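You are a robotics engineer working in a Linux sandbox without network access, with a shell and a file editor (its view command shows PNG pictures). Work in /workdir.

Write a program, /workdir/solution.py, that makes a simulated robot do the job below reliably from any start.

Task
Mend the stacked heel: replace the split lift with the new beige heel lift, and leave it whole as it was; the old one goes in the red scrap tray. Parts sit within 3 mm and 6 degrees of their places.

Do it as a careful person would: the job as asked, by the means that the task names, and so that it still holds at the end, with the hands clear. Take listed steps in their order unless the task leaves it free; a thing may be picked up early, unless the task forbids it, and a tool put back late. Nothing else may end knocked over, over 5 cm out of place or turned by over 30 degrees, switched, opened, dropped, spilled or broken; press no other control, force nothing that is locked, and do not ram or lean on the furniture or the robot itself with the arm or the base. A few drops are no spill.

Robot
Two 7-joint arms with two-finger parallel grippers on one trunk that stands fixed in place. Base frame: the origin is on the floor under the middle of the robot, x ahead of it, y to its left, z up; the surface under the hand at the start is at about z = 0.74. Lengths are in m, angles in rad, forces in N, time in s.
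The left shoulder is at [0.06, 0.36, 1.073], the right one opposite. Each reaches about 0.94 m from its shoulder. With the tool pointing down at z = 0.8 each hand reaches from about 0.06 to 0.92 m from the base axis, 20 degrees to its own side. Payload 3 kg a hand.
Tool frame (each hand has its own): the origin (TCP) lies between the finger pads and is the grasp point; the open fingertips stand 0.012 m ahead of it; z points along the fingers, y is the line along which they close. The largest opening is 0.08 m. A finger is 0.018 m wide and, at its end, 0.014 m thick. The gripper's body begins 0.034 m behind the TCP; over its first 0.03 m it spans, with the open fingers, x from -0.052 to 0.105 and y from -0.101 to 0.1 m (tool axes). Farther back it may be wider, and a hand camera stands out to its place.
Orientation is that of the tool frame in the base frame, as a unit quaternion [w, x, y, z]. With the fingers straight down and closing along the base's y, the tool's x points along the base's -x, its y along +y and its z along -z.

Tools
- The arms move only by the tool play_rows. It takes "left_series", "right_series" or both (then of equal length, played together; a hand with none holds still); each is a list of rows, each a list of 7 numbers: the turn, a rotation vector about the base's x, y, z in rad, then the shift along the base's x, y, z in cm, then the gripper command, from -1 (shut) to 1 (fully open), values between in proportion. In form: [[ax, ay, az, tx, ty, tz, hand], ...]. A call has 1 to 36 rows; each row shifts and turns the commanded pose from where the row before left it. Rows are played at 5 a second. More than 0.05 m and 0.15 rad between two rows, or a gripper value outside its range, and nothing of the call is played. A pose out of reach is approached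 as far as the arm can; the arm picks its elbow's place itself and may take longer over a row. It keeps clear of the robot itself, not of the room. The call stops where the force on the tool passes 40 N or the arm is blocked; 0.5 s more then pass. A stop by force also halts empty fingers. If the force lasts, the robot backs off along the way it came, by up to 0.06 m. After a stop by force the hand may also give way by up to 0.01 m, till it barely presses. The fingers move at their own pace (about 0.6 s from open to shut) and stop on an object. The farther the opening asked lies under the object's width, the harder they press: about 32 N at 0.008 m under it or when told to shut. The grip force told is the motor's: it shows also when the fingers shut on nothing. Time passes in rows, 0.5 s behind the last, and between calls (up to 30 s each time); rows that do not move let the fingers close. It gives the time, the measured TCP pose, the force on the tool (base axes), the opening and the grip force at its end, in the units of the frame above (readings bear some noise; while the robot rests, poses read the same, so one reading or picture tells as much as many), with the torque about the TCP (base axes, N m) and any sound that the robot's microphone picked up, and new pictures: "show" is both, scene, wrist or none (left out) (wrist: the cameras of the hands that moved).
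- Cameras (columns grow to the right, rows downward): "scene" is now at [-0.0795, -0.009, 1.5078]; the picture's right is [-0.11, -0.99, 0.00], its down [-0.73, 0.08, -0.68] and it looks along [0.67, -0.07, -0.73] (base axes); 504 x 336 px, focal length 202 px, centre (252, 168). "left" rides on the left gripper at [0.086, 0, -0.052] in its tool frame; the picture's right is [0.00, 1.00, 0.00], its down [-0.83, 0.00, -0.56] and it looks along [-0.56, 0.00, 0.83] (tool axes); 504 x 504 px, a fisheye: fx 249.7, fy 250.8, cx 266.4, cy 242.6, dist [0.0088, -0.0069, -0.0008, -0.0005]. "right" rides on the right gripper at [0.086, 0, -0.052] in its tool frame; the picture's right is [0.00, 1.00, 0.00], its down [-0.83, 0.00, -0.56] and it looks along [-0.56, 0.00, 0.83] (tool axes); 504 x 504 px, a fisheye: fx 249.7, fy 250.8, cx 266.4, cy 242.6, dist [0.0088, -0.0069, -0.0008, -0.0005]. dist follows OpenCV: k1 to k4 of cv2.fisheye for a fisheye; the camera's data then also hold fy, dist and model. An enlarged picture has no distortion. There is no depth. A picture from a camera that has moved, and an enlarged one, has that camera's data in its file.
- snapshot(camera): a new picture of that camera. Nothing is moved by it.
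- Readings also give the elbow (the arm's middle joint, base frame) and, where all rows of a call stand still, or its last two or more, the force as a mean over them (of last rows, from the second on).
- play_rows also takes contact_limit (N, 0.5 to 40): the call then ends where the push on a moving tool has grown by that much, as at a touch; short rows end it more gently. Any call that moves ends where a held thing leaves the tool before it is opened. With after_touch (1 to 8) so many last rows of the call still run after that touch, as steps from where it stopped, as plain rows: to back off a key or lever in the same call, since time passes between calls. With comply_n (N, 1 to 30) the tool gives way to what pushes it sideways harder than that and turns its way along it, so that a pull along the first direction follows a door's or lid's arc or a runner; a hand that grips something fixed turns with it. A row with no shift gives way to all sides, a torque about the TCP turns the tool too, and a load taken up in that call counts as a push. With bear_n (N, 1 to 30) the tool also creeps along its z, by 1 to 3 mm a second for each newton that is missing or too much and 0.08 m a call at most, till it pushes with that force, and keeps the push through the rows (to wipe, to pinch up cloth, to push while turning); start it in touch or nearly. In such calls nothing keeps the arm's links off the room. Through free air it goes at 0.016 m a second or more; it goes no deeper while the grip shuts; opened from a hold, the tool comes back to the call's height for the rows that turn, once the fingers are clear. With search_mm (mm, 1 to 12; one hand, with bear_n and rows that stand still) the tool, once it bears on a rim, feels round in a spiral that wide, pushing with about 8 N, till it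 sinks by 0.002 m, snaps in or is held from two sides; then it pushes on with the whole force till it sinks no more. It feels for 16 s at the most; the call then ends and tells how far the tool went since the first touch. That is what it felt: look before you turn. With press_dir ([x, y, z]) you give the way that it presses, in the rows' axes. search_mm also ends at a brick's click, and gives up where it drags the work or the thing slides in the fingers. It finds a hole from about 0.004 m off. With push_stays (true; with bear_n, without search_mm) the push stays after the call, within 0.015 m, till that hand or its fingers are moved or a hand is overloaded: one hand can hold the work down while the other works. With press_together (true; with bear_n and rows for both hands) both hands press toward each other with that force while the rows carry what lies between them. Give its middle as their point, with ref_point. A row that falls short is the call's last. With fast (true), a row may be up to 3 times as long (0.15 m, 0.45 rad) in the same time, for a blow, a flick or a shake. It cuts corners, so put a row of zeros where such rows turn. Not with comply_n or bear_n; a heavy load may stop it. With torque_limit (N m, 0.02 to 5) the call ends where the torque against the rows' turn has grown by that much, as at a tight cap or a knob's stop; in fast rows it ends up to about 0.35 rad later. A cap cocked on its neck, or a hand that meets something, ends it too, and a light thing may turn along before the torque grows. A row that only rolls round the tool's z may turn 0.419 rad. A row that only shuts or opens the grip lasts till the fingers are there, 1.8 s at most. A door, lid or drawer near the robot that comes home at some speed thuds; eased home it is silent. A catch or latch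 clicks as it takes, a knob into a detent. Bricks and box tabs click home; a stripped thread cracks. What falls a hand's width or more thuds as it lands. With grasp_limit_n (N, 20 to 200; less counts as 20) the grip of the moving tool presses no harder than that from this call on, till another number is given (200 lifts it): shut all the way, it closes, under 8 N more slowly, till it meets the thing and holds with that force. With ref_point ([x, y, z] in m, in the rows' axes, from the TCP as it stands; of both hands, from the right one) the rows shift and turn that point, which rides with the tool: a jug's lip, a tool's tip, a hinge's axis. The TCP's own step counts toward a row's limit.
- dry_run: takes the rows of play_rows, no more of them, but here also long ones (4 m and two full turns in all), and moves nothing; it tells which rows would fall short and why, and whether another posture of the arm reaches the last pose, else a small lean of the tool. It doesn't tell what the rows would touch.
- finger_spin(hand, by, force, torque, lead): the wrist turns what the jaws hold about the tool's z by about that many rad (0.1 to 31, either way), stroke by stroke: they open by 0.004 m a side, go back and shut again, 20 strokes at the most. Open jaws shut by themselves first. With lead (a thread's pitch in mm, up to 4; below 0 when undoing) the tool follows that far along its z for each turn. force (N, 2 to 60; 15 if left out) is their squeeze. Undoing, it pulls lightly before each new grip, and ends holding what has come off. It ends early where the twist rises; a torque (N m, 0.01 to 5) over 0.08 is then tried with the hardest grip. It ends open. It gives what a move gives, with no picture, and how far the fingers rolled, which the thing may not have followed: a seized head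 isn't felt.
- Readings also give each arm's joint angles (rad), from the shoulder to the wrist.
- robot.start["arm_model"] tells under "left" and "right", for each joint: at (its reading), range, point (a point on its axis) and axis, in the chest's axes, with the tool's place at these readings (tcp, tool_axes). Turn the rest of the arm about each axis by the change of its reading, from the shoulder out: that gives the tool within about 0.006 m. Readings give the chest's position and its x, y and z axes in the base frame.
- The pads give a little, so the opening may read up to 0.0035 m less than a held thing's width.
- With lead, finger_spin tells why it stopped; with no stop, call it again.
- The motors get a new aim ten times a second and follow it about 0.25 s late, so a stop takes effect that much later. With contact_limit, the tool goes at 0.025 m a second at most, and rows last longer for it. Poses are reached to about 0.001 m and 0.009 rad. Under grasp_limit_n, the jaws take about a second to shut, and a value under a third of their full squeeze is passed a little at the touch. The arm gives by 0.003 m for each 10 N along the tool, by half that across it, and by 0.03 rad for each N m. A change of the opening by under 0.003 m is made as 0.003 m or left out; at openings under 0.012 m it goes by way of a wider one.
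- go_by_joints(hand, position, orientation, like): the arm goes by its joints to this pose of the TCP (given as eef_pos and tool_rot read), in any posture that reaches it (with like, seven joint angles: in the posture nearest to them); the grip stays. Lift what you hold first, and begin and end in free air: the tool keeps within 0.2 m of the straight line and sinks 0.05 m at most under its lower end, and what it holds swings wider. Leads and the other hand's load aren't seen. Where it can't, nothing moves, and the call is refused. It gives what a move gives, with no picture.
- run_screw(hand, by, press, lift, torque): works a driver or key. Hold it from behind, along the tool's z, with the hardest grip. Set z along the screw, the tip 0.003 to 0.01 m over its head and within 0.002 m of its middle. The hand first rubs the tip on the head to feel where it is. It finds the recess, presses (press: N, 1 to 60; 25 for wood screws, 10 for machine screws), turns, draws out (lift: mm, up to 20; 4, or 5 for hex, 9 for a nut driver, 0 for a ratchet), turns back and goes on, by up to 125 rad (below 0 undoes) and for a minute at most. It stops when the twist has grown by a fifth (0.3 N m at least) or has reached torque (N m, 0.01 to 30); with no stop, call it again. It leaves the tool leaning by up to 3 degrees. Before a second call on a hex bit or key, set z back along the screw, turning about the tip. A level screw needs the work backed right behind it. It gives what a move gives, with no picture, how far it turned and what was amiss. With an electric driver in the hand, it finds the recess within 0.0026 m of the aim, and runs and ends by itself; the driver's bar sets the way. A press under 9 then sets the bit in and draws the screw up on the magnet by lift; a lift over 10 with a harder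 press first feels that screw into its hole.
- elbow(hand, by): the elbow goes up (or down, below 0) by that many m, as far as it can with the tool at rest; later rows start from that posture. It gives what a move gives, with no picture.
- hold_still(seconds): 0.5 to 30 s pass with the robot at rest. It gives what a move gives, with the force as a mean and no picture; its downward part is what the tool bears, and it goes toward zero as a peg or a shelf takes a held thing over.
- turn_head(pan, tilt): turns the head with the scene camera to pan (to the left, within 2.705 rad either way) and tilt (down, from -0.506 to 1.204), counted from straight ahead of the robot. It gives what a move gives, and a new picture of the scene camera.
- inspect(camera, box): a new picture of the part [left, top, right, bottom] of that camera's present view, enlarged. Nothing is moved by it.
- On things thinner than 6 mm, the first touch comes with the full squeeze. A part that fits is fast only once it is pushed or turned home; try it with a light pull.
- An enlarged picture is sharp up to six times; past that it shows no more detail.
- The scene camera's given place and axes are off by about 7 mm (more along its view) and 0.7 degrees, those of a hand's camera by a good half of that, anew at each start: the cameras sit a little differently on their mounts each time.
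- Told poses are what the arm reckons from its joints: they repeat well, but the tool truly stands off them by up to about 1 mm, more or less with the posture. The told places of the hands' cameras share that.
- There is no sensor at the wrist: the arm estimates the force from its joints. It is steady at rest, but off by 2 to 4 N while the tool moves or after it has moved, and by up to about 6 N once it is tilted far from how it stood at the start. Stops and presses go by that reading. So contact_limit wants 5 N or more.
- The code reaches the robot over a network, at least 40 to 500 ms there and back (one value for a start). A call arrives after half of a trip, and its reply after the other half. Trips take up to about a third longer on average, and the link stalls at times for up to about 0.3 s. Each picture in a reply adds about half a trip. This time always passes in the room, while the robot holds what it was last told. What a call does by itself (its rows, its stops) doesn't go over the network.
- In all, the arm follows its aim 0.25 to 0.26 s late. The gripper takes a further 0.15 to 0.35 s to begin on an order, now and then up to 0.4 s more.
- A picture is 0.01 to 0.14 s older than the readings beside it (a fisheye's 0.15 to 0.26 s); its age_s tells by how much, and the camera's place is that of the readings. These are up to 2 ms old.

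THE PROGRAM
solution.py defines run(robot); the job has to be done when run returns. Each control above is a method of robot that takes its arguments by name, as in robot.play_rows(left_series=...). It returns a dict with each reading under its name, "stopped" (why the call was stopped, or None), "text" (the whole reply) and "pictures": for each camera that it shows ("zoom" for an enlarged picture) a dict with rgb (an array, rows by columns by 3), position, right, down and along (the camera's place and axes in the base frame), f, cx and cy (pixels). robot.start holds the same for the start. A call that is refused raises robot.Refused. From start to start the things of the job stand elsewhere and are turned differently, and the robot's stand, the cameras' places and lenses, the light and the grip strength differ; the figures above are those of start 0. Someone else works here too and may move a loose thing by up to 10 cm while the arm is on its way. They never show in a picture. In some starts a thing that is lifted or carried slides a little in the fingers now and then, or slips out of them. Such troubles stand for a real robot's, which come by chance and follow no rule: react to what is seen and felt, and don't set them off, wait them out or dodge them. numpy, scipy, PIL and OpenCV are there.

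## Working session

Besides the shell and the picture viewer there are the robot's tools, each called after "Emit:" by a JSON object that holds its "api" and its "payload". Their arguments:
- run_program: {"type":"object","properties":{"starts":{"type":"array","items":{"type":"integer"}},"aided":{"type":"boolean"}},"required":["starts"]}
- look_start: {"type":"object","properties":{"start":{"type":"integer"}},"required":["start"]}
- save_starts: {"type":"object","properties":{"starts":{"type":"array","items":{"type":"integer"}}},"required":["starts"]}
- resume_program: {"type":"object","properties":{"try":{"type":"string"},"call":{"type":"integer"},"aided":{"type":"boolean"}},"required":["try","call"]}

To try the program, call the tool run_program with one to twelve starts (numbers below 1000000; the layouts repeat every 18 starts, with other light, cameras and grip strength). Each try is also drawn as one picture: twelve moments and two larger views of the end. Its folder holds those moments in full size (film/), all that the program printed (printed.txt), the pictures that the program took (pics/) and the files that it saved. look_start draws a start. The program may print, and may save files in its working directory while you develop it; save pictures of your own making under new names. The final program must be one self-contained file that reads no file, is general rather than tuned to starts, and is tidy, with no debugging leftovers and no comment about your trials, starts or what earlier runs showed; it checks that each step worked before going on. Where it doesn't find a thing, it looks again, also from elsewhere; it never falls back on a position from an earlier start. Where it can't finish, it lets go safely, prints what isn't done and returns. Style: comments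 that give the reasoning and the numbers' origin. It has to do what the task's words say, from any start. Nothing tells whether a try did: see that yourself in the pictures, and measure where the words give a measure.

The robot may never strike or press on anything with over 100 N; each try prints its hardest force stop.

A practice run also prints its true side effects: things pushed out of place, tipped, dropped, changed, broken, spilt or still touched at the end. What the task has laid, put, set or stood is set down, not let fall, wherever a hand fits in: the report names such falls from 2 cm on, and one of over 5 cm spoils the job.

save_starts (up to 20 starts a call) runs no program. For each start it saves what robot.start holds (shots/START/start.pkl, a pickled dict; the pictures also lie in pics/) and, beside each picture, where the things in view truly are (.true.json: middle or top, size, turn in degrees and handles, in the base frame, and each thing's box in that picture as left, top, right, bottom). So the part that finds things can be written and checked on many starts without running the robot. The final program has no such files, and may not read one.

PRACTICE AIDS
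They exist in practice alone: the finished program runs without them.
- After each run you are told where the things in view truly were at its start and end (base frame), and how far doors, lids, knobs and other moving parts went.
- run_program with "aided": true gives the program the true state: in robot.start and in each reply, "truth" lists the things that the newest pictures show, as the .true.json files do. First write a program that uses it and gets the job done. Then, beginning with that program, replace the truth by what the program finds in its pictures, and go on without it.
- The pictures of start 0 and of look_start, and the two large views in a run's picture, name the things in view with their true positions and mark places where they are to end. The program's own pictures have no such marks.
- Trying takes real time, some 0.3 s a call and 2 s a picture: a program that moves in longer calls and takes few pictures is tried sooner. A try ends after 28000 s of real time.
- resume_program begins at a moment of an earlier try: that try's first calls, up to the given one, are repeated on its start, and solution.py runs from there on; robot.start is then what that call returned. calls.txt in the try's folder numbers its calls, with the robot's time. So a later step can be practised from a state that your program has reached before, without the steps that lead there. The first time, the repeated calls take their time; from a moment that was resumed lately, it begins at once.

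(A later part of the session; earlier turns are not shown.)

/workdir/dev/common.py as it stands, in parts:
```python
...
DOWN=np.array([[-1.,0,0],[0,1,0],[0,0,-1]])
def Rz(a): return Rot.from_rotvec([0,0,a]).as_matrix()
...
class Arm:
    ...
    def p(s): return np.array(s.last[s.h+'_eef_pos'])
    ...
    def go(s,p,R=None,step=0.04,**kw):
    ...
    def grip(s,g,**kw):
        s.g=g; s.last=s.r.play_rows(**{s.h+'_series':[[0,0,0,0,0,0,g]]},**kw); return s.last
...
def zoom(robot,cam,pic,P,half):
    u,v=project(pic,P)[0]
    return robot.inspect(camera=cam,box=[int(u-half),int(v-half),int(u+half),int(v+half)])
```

Emit:
{"api": "run_program", "payload": {"starts": [0], "aided": true}}

```text
start 0: the program crashed; ended at 4 s after 4 calls; force stops 0; side effects: none; picture: runs/003_start0/film.png
truly, at the start (base frame, m): heel lift middle [0.542, 0.104, 0.744], turned 50.0 degrees; heel lift middle [0.57, 0.02, 0.852], turned 0.0 degrees; heel lift middle [0.57, 0.02, 0.86], turned 0.0 degrees; heel lift middle [0.57, 0.02, 0.868], turned 0.0 degrees; rubber top piece middle [0.57, 0.02, 0.876], turned 0.0 degrees; split lift middle [0.57, 0.02, 0.844], turned 0.0 degrees; red scrap tray top [0.79, -0.13, 0.744], turned 0.0 degrees; heel leaflet middle [0.574, 0.298, 0.873], turned 11.0 degrees; scrap tray middle [0.79, -0.13, 0.755], turned 0.0 degrees
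truly, at the end (base frame, m): heel lift middle [0.542, 0.104, 0.744], turned 50.0 degrees; heel lift middle [0.57, 0.02, 0.852], turned 0.0 degrees; heel lift middle [0.57, 0.02, 0.86], turned 0.0 degrees; heel lift middle [0.57, 0.02, 0.868], turned 0.0 degrees; rubber top piece middle [0.57, 0.02, 0.876], turned 0.0 degrees; split lift middle [0.57, 0.02, 0.844], turned 0.0 degrees; red scrap tray top [0.79, -0.13, 0.744], turned 0.0 degrees; heel leaflet middle [0.574, 0.298, 0.873], turned 11.0 degrees; scrap tray middle [0.79, -0.13, 0.755], turned 0.0 degrees
5.60 times; it has an f, cx and cy of its own
{'position': array([-0.0795, -0.009 ,  1.5078]), 'right': array([-0.1064, -0.9943,  0.    ]), 'down': array([-0.7307,  0.0782, -0.6782]), 'along': array([ 0.6743, -0.0721, -0.7349]), 'f': 1131.5, 'cx': 375.2, 'cy': 201.6, 'age_s': 0.047} (336, 504, 3)
Traceback (most recent call last):
  File "solution.py", line 47, in run
    zoom(robot,'right',pic,[0.574,0.28,0.873],150)
    ~~~~^^^^^^^^^^^^^^^^^^^^^^^^^^^^^^^^^^^^^^^^^^
  File "solution.py", line 38, in zoom
    return robot.inspect(camera=cam,box=[int(u-half),int(v-half),int(u+half),int(v+half)])
           ~~~~~~~~~~~~~^^^^^^^^^^^^^^^^^^^^^^^^^^^^^^^^^^^^^^^^^^^^^^^^^^^^^^^^^^^^^^^^^^
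Refused: 511 is not a number from 0 to 504
```

```bash
cd /workdir; python3 - <<'EOF'
for f in ['dev/common.py','solution.py']:
    s=open(f).read()
    s=s.replace("    return robot.inspect(camera=cam,box","    h,w=pic['rgb'].shape[:2]; u=np.clip(u,half,w-half); v=np.clip(v,half,h-half)\n    return robot.inspect(camera=cam,box")
    open(f,'w').write(s)
EOF
```

```text
(no output)
```

Emit:
{"api": "run_program", "payload": {"starts": [0], "aided": true}}

```text
start 0: the program ran to its end; ended at 14 s after 17 calls; force stops 0; side effects: none; picture: runs/004_start0/film.png
truly, at the start (base frame, m): heel lift middle [0.542, 0.104, 0.744], turned 50.0 degrees; heel lift middle [0.57, 0.02, 0.852], turned 0.0 degrees; heel lift middle [0.57, 0.02, 0.86], turned 0.0 degrees; heel lift middle [0.57, 0.02, 0.868], turned 0.0 degrees; rubber top piece middle [0.57, 0.02, 0.876], turned 0.0 degrees; split lift middle [0.57, 0.02, 0.844], turned 0.0 degrees; red scrap tray top [0.79, -0.13, 0.744], turned 0.0 degrees; heel leaflet middle [0.574, 0.298, 0.873], turned 11.0 degrees; scrap tray middle [0.79, -0.13, 0.755], turned 0.0 degrees
truly, at the end (base frame, m): heel lift middle [0.542, 0.104, 0.744], turned 50.0 degrees; heel lift middle [0.57, 0.02, 0.852], turned 0.0 degrees; heel lift middle [0.57, 0.02, 0.86], turned 0.0 degrees; heel lift middle [0.57, 0.02, 0.868], turned 0.0 degrees; rubber top piece middle [0.57, 0.02, 0.876], turned 0.0 degrees; split lift middle [0.57, 0.02, 0.844], turned 0.0 degrees; red scrap tray top [0.79, -0.13, 0.744], turned 0.0 degrees; scrap tray middle [0.79, -0.13, 0.755], turned 0.0 degrees; heel leaflet middle [0.574, 0.298, 0.873], turned 11.0 degrees; left footbed middle [0.995, 0.018,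 0.745], turned 0.0 degrees; ankle strap middle [0.995, -0.155, 0.778], turned 0.0 degrees
5.60 times; it has an f, cx and cy of its own
{'position': array([-0.0795, -0.009 ,  1.5078]), 'right': array([-0.1064, -0.9943,  0.    ]), 'down': array([-0.7307,  0.0782, -0.6782]), 'along': array([ 0.6743, -0.0721, -0.7349]), 'f': 1131.5, 'cx': 375.2, 'cy': 201.6, 'age_s': 0.037} (336, 504, 3)
2.84 times; it has an f, cx and cy of its own
{'position': array([0.4632, 0.0191, 0.9818]), 'right': array([-0.001 ,  1.    , -0.0032]), 'down': array([0.8253, 0.0025, 0.5647]), 'along': array([ 0.5647, -0.002 , -0.8253]), 'f': 709.9, 'cx': 246.2, 'cy': 155.2, 'age_s': 0.211} (504, 504, 3)
```

```bash
cd /workdir; ls runs/004_start0 runs/004_start0/pics runs/004_start0/film; cat runs/004_start0/calls.txt | cut -c1-200; cat > dev/mont.py <<'EOF'
import sys
from PIL import Image, ImageDraw
out=sys.argv[1]; cols=int(sys.argv[2]); fs=sys.argv[3:]
ims=[Image.open(f).convert('RGB') for f in fs]
w=max(i.size[0] for i in ims); h=max(i.size[1] for i in ims)
rows=(len(ims)+cols-1)//cols
M=Image.new('RGB',(w*cols,h*rows))
for i,im in enumerate(ims):
    M.paste(im,((i%cols)*w,(i//cols)*h)); ImageDraw.Draw(M).text(((i%cols)*w+3,(i//cols)*h+3),'/'.join(fs[i].split('/')[-3::2]),fill=(0,255,0))
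M.save(out)
EOF
python3 dev/mont.py /tmp/a.png 3 runs/004_start0/pics/*zoom*.png
```

```text
runs/004_start0:
calls.txt
film
film.png
pics
printed.txt
solution.py

runs/004_start0/film:
00_0s.png
01_0s.png
02_6s.png
03_6s.png
04_6s.png
05_6s.png
06_11s.png
07_11s.png
08_11s.png
09_11s.png
10_14s.png
11_14s.png

runs/004_start0/pics:
000_left.json
000_left.png
000_right.json
000_right.png
000_scene.json
000_scene.png
001_zoom.json
001_zoom.png
003_right.json
003_right.png
004_zoom.json
004_zoom.png
005_zoom.json
005_zoom.png
006_zoom.json
006_zoom.png
009_right.json
009_right.png
010_zoom.json
010_zoom.png
014_right.json
014_right.png
015_zoom.json
015_zoom.png
016_zoom.json
016_zoom.png
018_right.json
018_right.png
019_zoom.json
019_zoom.png
1 0.1 s inspect
2 3.5 s play_rows
3 3.8 s snapshot
4 4.1 s inspect
5 4.4 s inspect
6 4.7 s inspect
7 6.3 s play_rows
8 6.5 s snapshot
9 6.8 s inspect
10 7.9 s play_rows
11 11.3 s play_rows
12 11.5 s snapshot
13 11.8 s inspect
14 12.2 s inspect
15 13.6 s play_rows
16 13.8 s snapshot
17 14.1 s inspect
```

View /tmp/a.png

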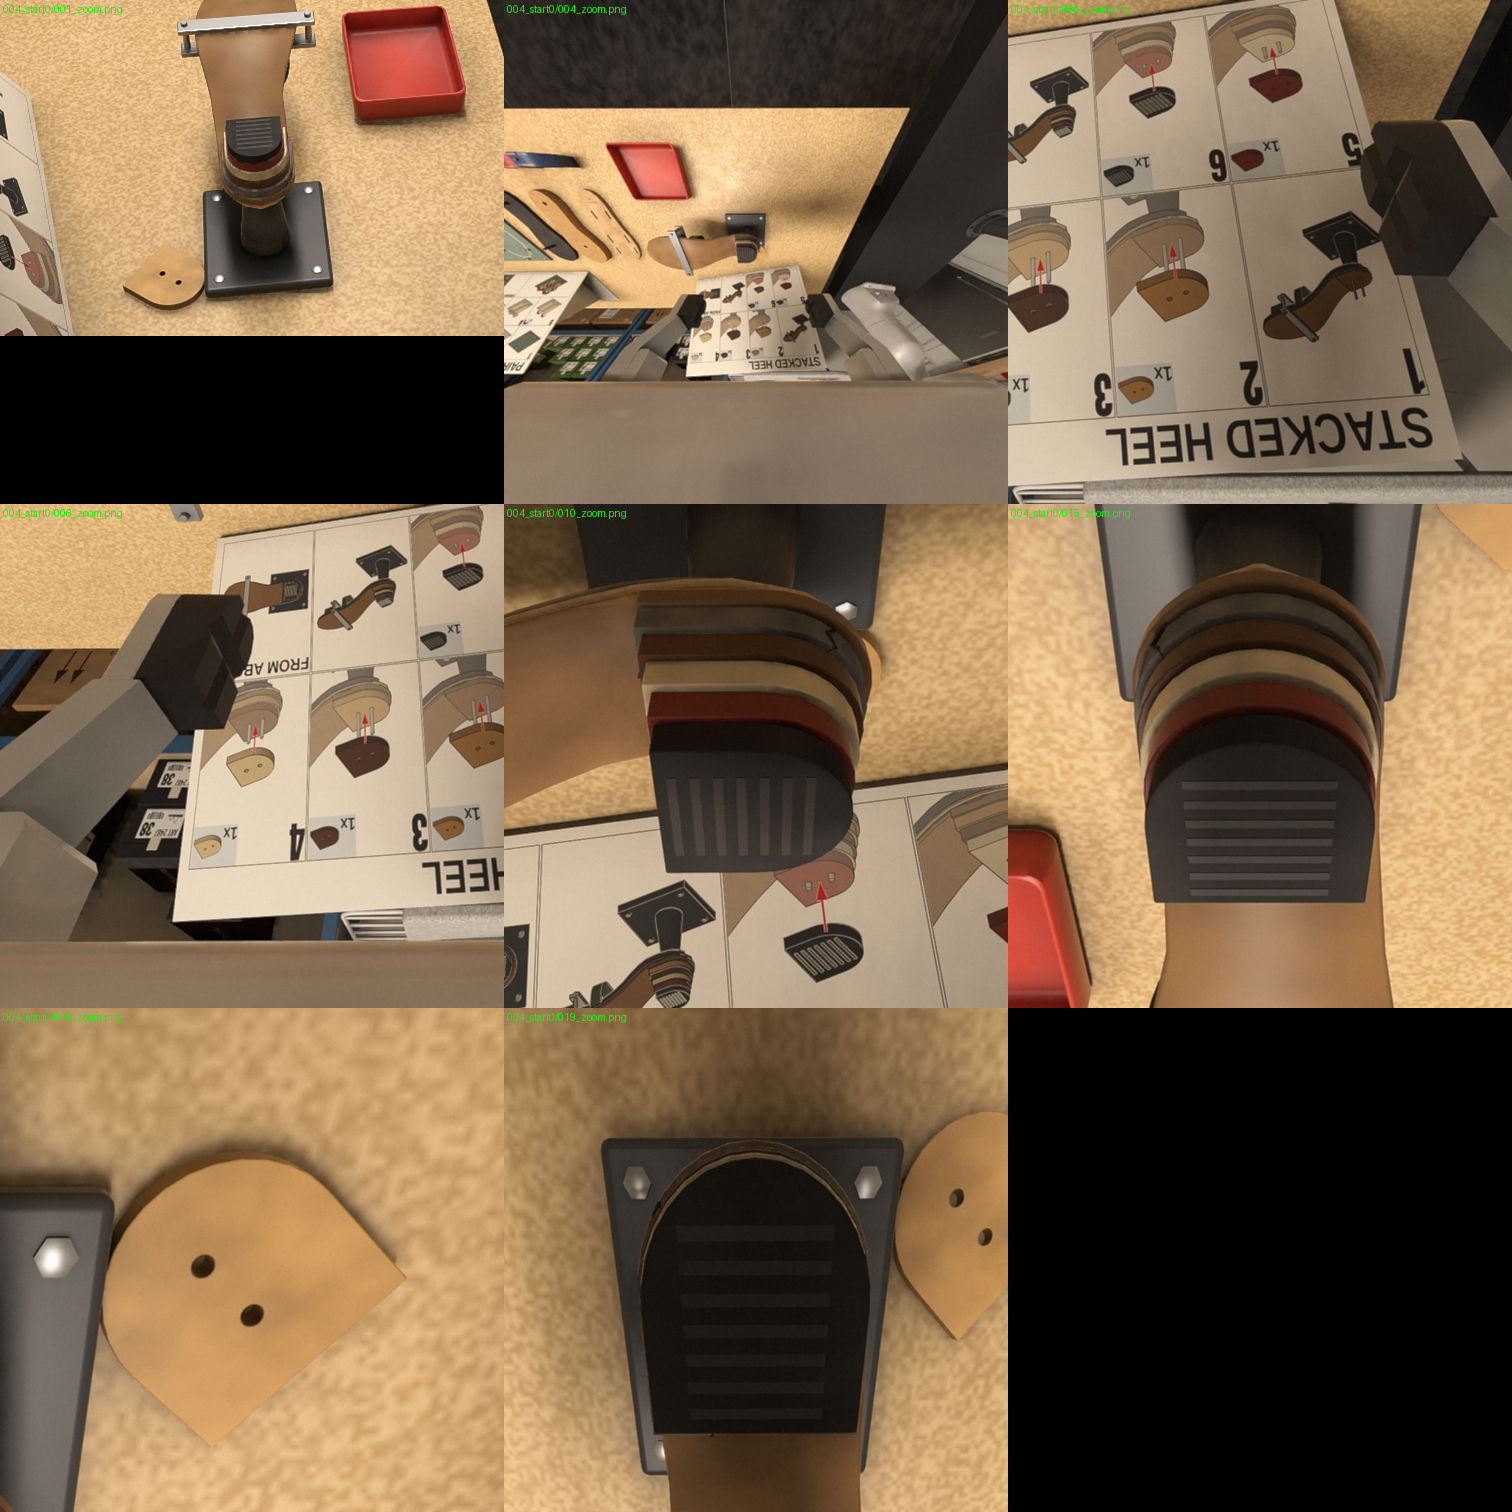

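View /workdir/runs/004_start0/film.png

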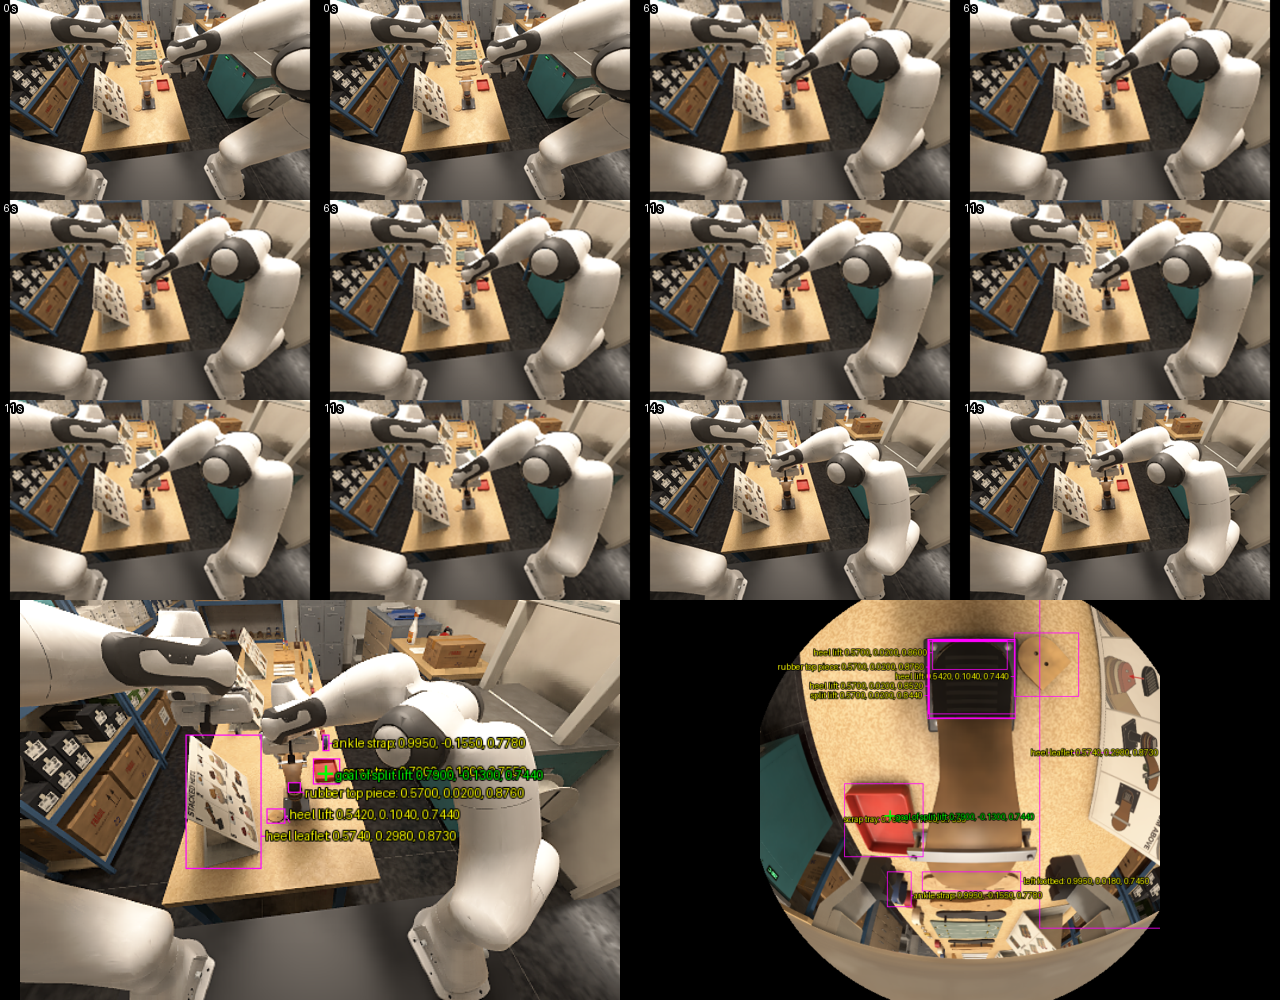

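```bash
cd /workdir; python3 dev/mont.py /tmp/a.png 2 runs/004_start0/pics/*_right.png; python3 -c "
from PIL import Image; print(Image.open('/workdir/runs/004_start0/film/06_11s.png').size)"
```

```text
(640, 400)
```

View /tmp/a.png

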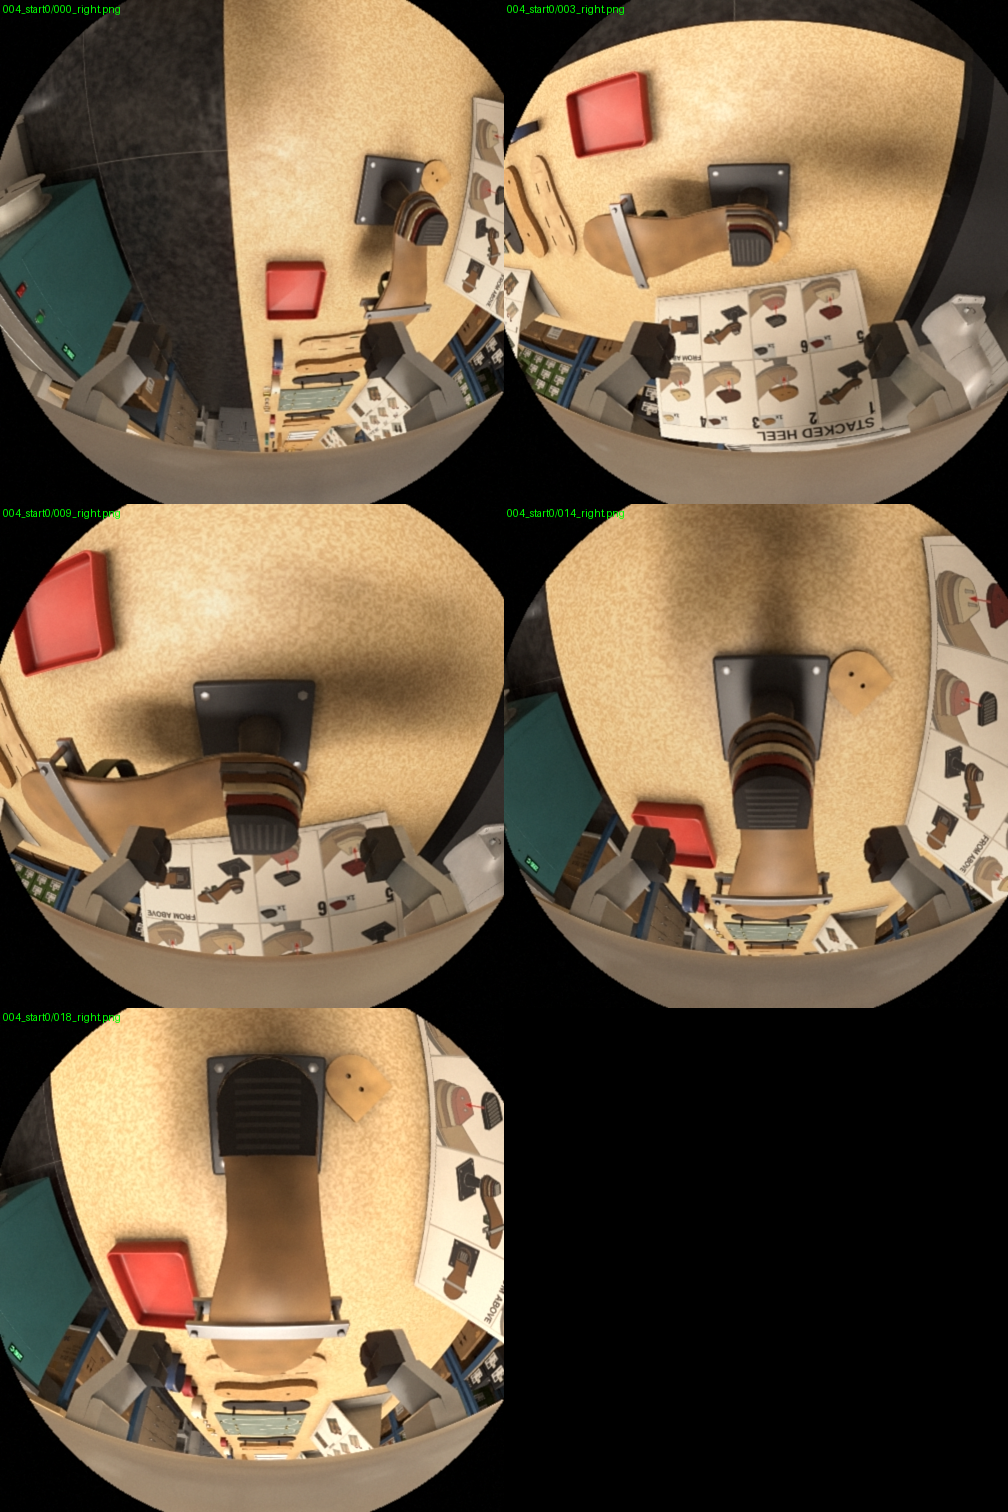

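```bash
cd /workdir; cat dev/common.py > solution.py; cat >> solution.py <<'EOF'
def rep(a,tag):
    l=a.last; h=a.h
    print(tag,'t',l['t'],'p',l[h+'_eef_pos'],'F',l[h+'_force'],'w',l[h+'_width'],'gf',l[h+'_grip_force'],l['stopped'])
def look(robot,P,half=80,cam='right'):
    r=robot.snapshot(camera=cam); pic=r['pictures'][cam]
    r=zoom(robot,cam,pic,P,half)
    return r
def run(robot):
    a=Arm(robot,'right')
    H=np.array([0.57,0.02])
    a.go([*H,0.93],DOWN)
    a.grip(0.7)
    parks=[(0.40,-0.13),(0.48,-0.13),(0.56,-0.13),(0.64,-0.13),(0.79,-0.13)]
    for i,zb in enumerate([0.872,0.864,0.856,0.848,0.840]):
        a.go([*H,0.93],DOWN)
        a.go([*H,zb+0.0135],DOWN,step=0.01); rep(a,'down')
        a.grip(-1); rep(a,'closed')
        look(robot,[*H,zb+0.008],90)
        for k in range(3):
            a.go([*H,a.p[2]+0.002],DOWN); rep(a,' up')
        a.go([*H,0.93],DOWN,step=0.005); rep(a,'lifted')
        r=look(robot,[*H,0.88],100)
        print([ (t['name'],t.get('centre'),t['yaw'],t.get('tilt')) for t in r['truth'] if 'lift' in t['name'] or 'rubber' in t['name']] if isinstance(r['truth'],list) else r['truth'])
        if i==4: r=zoom(robot,'scene',robot.start['pictures']['scene'],a.p+[0,0,0.05],40)
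        a.go([*parks[i],0.93],DOWN)
        a.go([*parks[i],0.77],DOWN)
        a.go([*parks[i],0.745],DOWN,contact_limit=6); rep(a,'set')
        if i==2: r=zoom(robot,'scene',robot.start['pictures']['scene'],a.p+[0,0,0.05],40)
        a.grip(0.8)
        a.go([*parks[i],0.80],DOWN)
        look(robot,[*parks[i],0.748],70)
        a.go([*parks[i],0.93],DOWN)
    a.go([0.57,0.02,0.92],DOWN)
    look(robot,[*H,0.85],60)
    a.go([0.57,0.02,0.90],Rz(np.pi/2)@DOWN)
    look(robot,[*H,0.85],60)
    a.go([0.64,0.02,0.90],DOWN)
    look(robot,[*H,0.85],60)
EOF
```

```text
(no output)
```

Emit:
{"api": "run_program", "payload": {"starts": [0], "aided": true}}

```text
start 0: the program ran to its end; ended at 127 s after 108 calls; force stops 1, the hardest at 40 N; side effects: none; picture: runs/005_start0/film.png
truly, at the start (base frame, m): heel lift middle [0.542, 0.104, 0.744], turned 50.0 degrees; heel lift middle [0.57, 0.02, 0.852], turned 0.0 degrees; heel lift middle [0.57, 0.02, 0.86], turned 0.0 degrees; heel lift middle [0.57, 0.02, 0.868], turned 0.0 degrees; rubber top piece middle [0.57, 0.02, 0.876], turned 0.0 degrees; split lift middle [0.57, 0.02, 0.844], turned 0.0 degrees; red scrap tray top [0.79, -0.13, 0.744], turned 0.0 degrees; heel leaflet middle [0.574, 0.298, 0.873], turned 11.0 degrees; scrap tray middle [0.79, -0.13, 0.755], turned 0.0 degrees
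truly, at the end (base frame, m): heel lift middle [0.542, 0.104, 0.744], turned 50.0 degrees; heel lift middle [0.64, -0.13, 0.744], turned 0.0 degrees; heel lift middle [0.559, -0.131, 0.744], turned 0.0 degrees; heel lift middle [0.48, -0.13, 0.744], turned 0.0 degrees; rubber top piece middle [0.4, -0.13, 0.744], turned 0.0 degrees; split lift middle [0.791, -0.131, 0.748], turned 1.0 degrees; red scrap tray top [0.79, -0.131, 0.744], turned 1.0 degrees; scrap tray middle [0.79, -0.131, 0.755], turned 1.0 degrees; heel leaflet middle [0.574, 0.298, 0.873], turned 11.0 degrees; left footbed middle [0.995, 0.018, 0.745], turned 0.0 degrees; ankle strap middle [0.995, -0.155, 0.778], turned 0.0 degrees
f 32.1 stopped in row 1 (right hand): the force on the tool changed by as much as was asked; the commanded pose now lies on the row's line, as far along as the tool got
down t 73.0 p [0.5704, 0.019, 0.8621] F [0.8, -1.0, -0.4] w 0.0722 gf 0.1 None
closed t 74.8 p [0.5697, 0.02, 0.8622] F [0.0, 1.5, -2.4] w 0.0526 gf 31.3 None
 up t 76.3 p [0.5699, 0.0198, 0.8637] F [-1.0, 2.1, -2.7] w 0.0526 gf 32.4 None
 up t 77.2 p [0.5698, 0.02, 0.8652] F [0.0, 2.8, -3.5] w 0.0526 gf 32.3 None
 up t 78.1 p [0.5704, 0.02, 0.8672] F [-1.9, 3.2, -4.2] w 0.0526 gf 32.3 None
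lifted t 81.4 p [0.5704, 0.0192, 0.9302] F [0.9, -1.3, -1.8] w 0.0526 gf 32.5 None
[('heel lift', [0.542, 0.104, 0.744], 50.0, 0), ('heel lift', [0.57, 0.019, 0.92], 0.0, 0), ('heel lift', [0.559, -0.131, 0.744], 0.0, 0), ('heel lift', [0.48, -0.13, 0.744], 0.0, 0), ('rubber top piece', [0.4, -0.13, 0.744], 0.0, 0), ('split lift', [0.57, 0.02, 0.844], 0.0, 0)]
stopped stopped in row 1 (right hand): the force on the tool changed by as much as was asked; the commanded pose now lies on the row's line, as far along as the tool got
set t 87.5 p [0.6404, -0.13, 0.7538] F [0.4, -0.8, -1.4] w 0.0526 gf 31.8 stopped in row 1 (right hand): the force on the tool changed by as much as was asked; the commanded pose now lies on the row's line, as far along as the tool got
down t 96.1 p [0.5698, 0.0208, 0.8536] F [0.7, -1.6, -0.4] w 0.0716 gf 0.1 None
closed t 97.9 p [0.5697, 0.0209, 0.8537] F [1.0, -1.3, -0.4] w 0.056 gf 32.1 None
 up t 99.4 p [0.5693, 0.0199, 0.8558] F [-0.5, 0.0, -0.9] w 0.056 gf 32.2 None
 up t 100.3 p [0.57, 0.02, 0.858] F [-3.4, -1.0, -0.2] w 0.056 gf 31.7 None
 up t 101.2 p [0.5701, 0.0201, 0.8596] F [-1.0, 1.9, -3.4] w 0.056 gf 32.0 None
lifted t 104.9 p [0.5708, 0.019, 0.9304] F [-0.2, 0.5, -2.8] w 0.056 gf 31.7 None
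[('heel lift', [0.542, 0.104, 0.744], 50.0, 0), ('heel lift', [0.64, -0.13, 0.744], 0.0, 0), ('heel lift', [0.559, -0.131, 0.744], 0.0, 0), ('heel lift', [0.48, -0.13, 0.744], 0.0, 0), ('rubber top piece', [0.4, -0.13, 0.744], 0.0, 0), ('split lift', [0.571, 0.019, 0.92], 0.0, 0)]
stopped stopped in row 1 (right hand): the force on the tool changed by as much as was asked; the commanded pose now lies on the row's line, as far along as the tool got
set t 111.4 p [0.7905, -0.1295, 0.7578] F [0.0, -0.5, 0.1] w 0.056 gf 32.5 stopped in row 1 (right hand): the force on the tool changed by as much as was asked; the commanded pose now lies on the row's line, as far along as the tool got
```

```bash
cd /workdir; cut -c1-150 runs/005_start0/printed.txt | grep -v "^stopped"; ls runs/005_start0/pics/*zoom*.png;  python3 dev/mont.py /tmp/a.png 4 $(ls runs/005_start0/pics/*zoom*.png | head -12);  python3 dev/mont.py /tmp/b.png 3 $(ls runs/005_start0/pics/*zoom*.png | tail -n +13)
```

```text
down t 7.3 p [0.5697, 0.0198, 0.8857] F [-0.2, -0.8, 0.5] w 0.068 gf 0.1 None
closed t 9.3 p [0.5694, 0.0206, 0.8854] F [-1.2, 1.4, -0.1] w 0.0432 gf 31.9 None
 up t 10.8 p [0.5694, 0.0206, 0.8854] F [-1.4, 3.9, -3.7] w 0.0432 gf 31.8 None
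 up t 11.7 p [0.5695, 0.0206, 0.8854] F [-2.0, 6.9, -7.8] w 0.0432 gf 31.7 None
 up t 12.6 p [0.5695, 0.0205, 0.8855] F [-0.3, 7.8, -11.5] w 0.0432 gf 31.6 None
lifted t 15.1 p [0.5722, 0.0173, 0.9352] F [1.0, -1.6, -3.9] w 0.0432 gf 31.5 None
[('heel lift', [0.542, 0.104, 0.744], 50.0, 0), ('heel lift', [0.57, 0.02, 0.852], 0.0, 0), ('heel lift', [0.57, 0.02, 0.86], 0.0, 0), ('heel lift', [
set t 20.8 p [0.3996, -0.1299, 0.753] F [-0.5, -2.1, -2.1] w 0.0432 gf 31.6 stopped in row 1 (right hand): the force on the tool passed its limit at 4
down t 29.2 p [0.5691, 0.0204, 0.8781] F [0.1, -1.4, -1.9] w 0.072 gf 0.0 None
closed t 31.0 p [0.5695, 0.0204, 0.8783] F [1.5, -0.2, -0.6] w 0.0456 gf 32.3 None
 up t 32.6 p [0.5694, 0.0202, 0.8806] F [0.5, -1.4, -2.3] w 0.0456 gf 32.6 None
 up t 33.5 p [0.5701, 0.0201, 0.8822] F [1.0, -1.3, -3.0] w 0.0456 gf 32.6 None
 up t 34.4 p [0.5701, 0.0201, 0.8843] F [1.1, -1.4, -3.0] w 0.0456 gf 31.8 None
lifted t 37.1 p [0.5707, 0.0195, 0.9303] F [1.6, -1.1, -1.6] w 0.0456 gf 31.6 None
[('heel lift', [0.542, 0.104, 0.744], 50.0, 0), ('heel lift', [0.57, 0.02, 0.852], 0.0, 0), ('heel lift', [0.57, 0.02, 0.86], 0.0, 0), ('heel lift', [
set t 42.7 p [0.4801, -0.1296, 0.7544] F [-1.1, -2.1, -0.1] w 0.0456 gf 32.0 stopped in row 1 (right hand): the force on the tool changed by as much a
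down t 51.1 p [0.5707, 0.0195, 0.8692] F [1.5, -0.4, -0.2] w 0.0716 gf 0.0 None
closed t 53.0 p [0.5703, 0.0199, 0.8696] F [2.1, 1.7, -0.3] w 0.0492 gf 31.6 None
 up t 54.5 p [0.5699, 0.0197, 0.8718] F [2.5, 2.0, -1.1] w 0.0492 gf 32.1 None
 up t 55.4 p [0.5702, 0.0199, 0.873] F [0.8, -0.2, -0.8] w 0.0492 gf 31.8 None
 up t 56.3 p [0.57, 0.0202, 0.8754] F [0.6, 0.6, -0.4] w 0.0492 gf 31.6 None
lifted t 59.2 p [0.5701, 0.0197, 0.9304] F [0.4, -0.1, -2.4] w 0.0492 gf 31.6 None
[('heel lift', [0.542, 0.104, 0.744], 50.0, 0), ('heel lift', [0.57, 0.02, 0.852], 0.0, 0), ('heel lift', [0.57, 0.019, 0.921], 0.0, 0), ('heel lift',
set t 64.5 p [0.5602, -0.1291, 0.7536] F [0.1, -0.8, -0.9] w 0.0492 gf 32.1 stopped in row 1 (right hand): the force on the tool changed by as much as
down t 73.0 p [0.5704, 0.019, 0.8621] F [0.8, -1.0, -0.4] w 0.0722 gf 0.1 None
closed t 74.8 p [0.5697, 0.02, 0.8622] F [0.0, 1.5, -2.4] w 0.0526 gf 31.3 None
 up t 76.3 p [0.5699, 0.0198, 0.8637] F [-1.0, 2.1, -2.7] w 0.0526 gf 32.4 None
 up t 77.2 p [0.5698, 0.02, 0.8652] F [0.0, 2.8, -3.5] w 0.0526 gf 32.3 None
 up t 78.1 p [0.5704, 0.02, 0.8672] F [-1.9, 3.2, -4.2] w 0.0526 gf 32.3 None
lifted t 81.4 p [0.5704, 0.0192, 0.9302] F [0.9, -1.3, -1.8] w 0.0526 gf 32.5 None
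[('heel lift', [0.542, 0.104, 0.744], 50.0, 0), ('heel lift', [0.57, 0.019, 0.92], 0.0, 0), ('heel lift', [0.559, -0.131, 0.744], 0.0, 0), ('heel lift
set t 87.5 p [0.6404, -0.13, 0.7538] F [0.4, -0.8, -1.4] w 0.0526 gf 31.8 stopped in row 1 (right hand): the force on the tool changed by as much as w
down t 96.1 p [0.5698, 0.0208, 0.8536] F [0.7, -1.6, -0.4] w 0.0716 gf 0.1 None
closed t 97.9 p [0.5697, 0.0209, 0.8537] F [1.0, -1.3, -0.4] w 0.056 gf 32.1 None
 up t 99.4 p [0.5693, 0.0199, 0.8558] F [-0.5, 0.0, -0.9] w 0.056 gf 32.2 None
 up t 100.3 p [0.57, 0.02, 0.858] F [-3.4, -1.0, -0.2] w 0.056 gf 31.7 None
 up t 101.2 p [0.5701, 0.0201, 0.8596] F [-1.0, 1.9, -3.4] w 0.056 gf 32.0 None
lifted t 104.9 p [0.5708, 0.019, 0.9304] F [-0.2, 0.5, -2.8] w 0.056 gf 31.7 None
[('heel lift', [0.542, 0.104, 0.744], 50.0, 0), ('heel lift', [0.64, -0.13, 0.744], 0.0, 0), ('heel lift', [0.559, -0.131, 0.744], 0.0, 0), ('heel lif
set t 111.4 p [0.7905, -0.1295, 0.7578] F [0.0, -0.5, 0.1] w 0.056 gf 32.5 stopped in row 1 (right hand): the force on the tool changed by as much as 
runs/005_start0/pics/008_zoom.png
runs/005_start0/pics/015_zoom.png
runs/005_start0/pics/024_zoom.png
runs/005_start0/pics/031_zoom.png
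runs/005_start0/pics/038_zoom.png
runs/005_start0/pics/047_zoom.png
runs/005_start0/pics/054_zoom.png
runs/005_start0/pics/061_zoom.png
runs/005_start0/pics/066_zoom.png
runs/005_start0/pics/071_zoom.png
runs/005_start0/pics/078_zoom.png
runs/005_start0/pics/085_zoom.png
runs/005_start0/pics/094_zoom.png
runs/005_start0/pics/101_zoom.png
runs/005_start0/pics/109_zoom.png
runs/005_start0/pics/110_zoom.png
runs/005_start0/pics/118_zoom.png
runs/005_start0/pics/123_zoom.png
runs/005_start0/pics/126_zoom.png
runs/005_start0/pics/130_zoom.png
```

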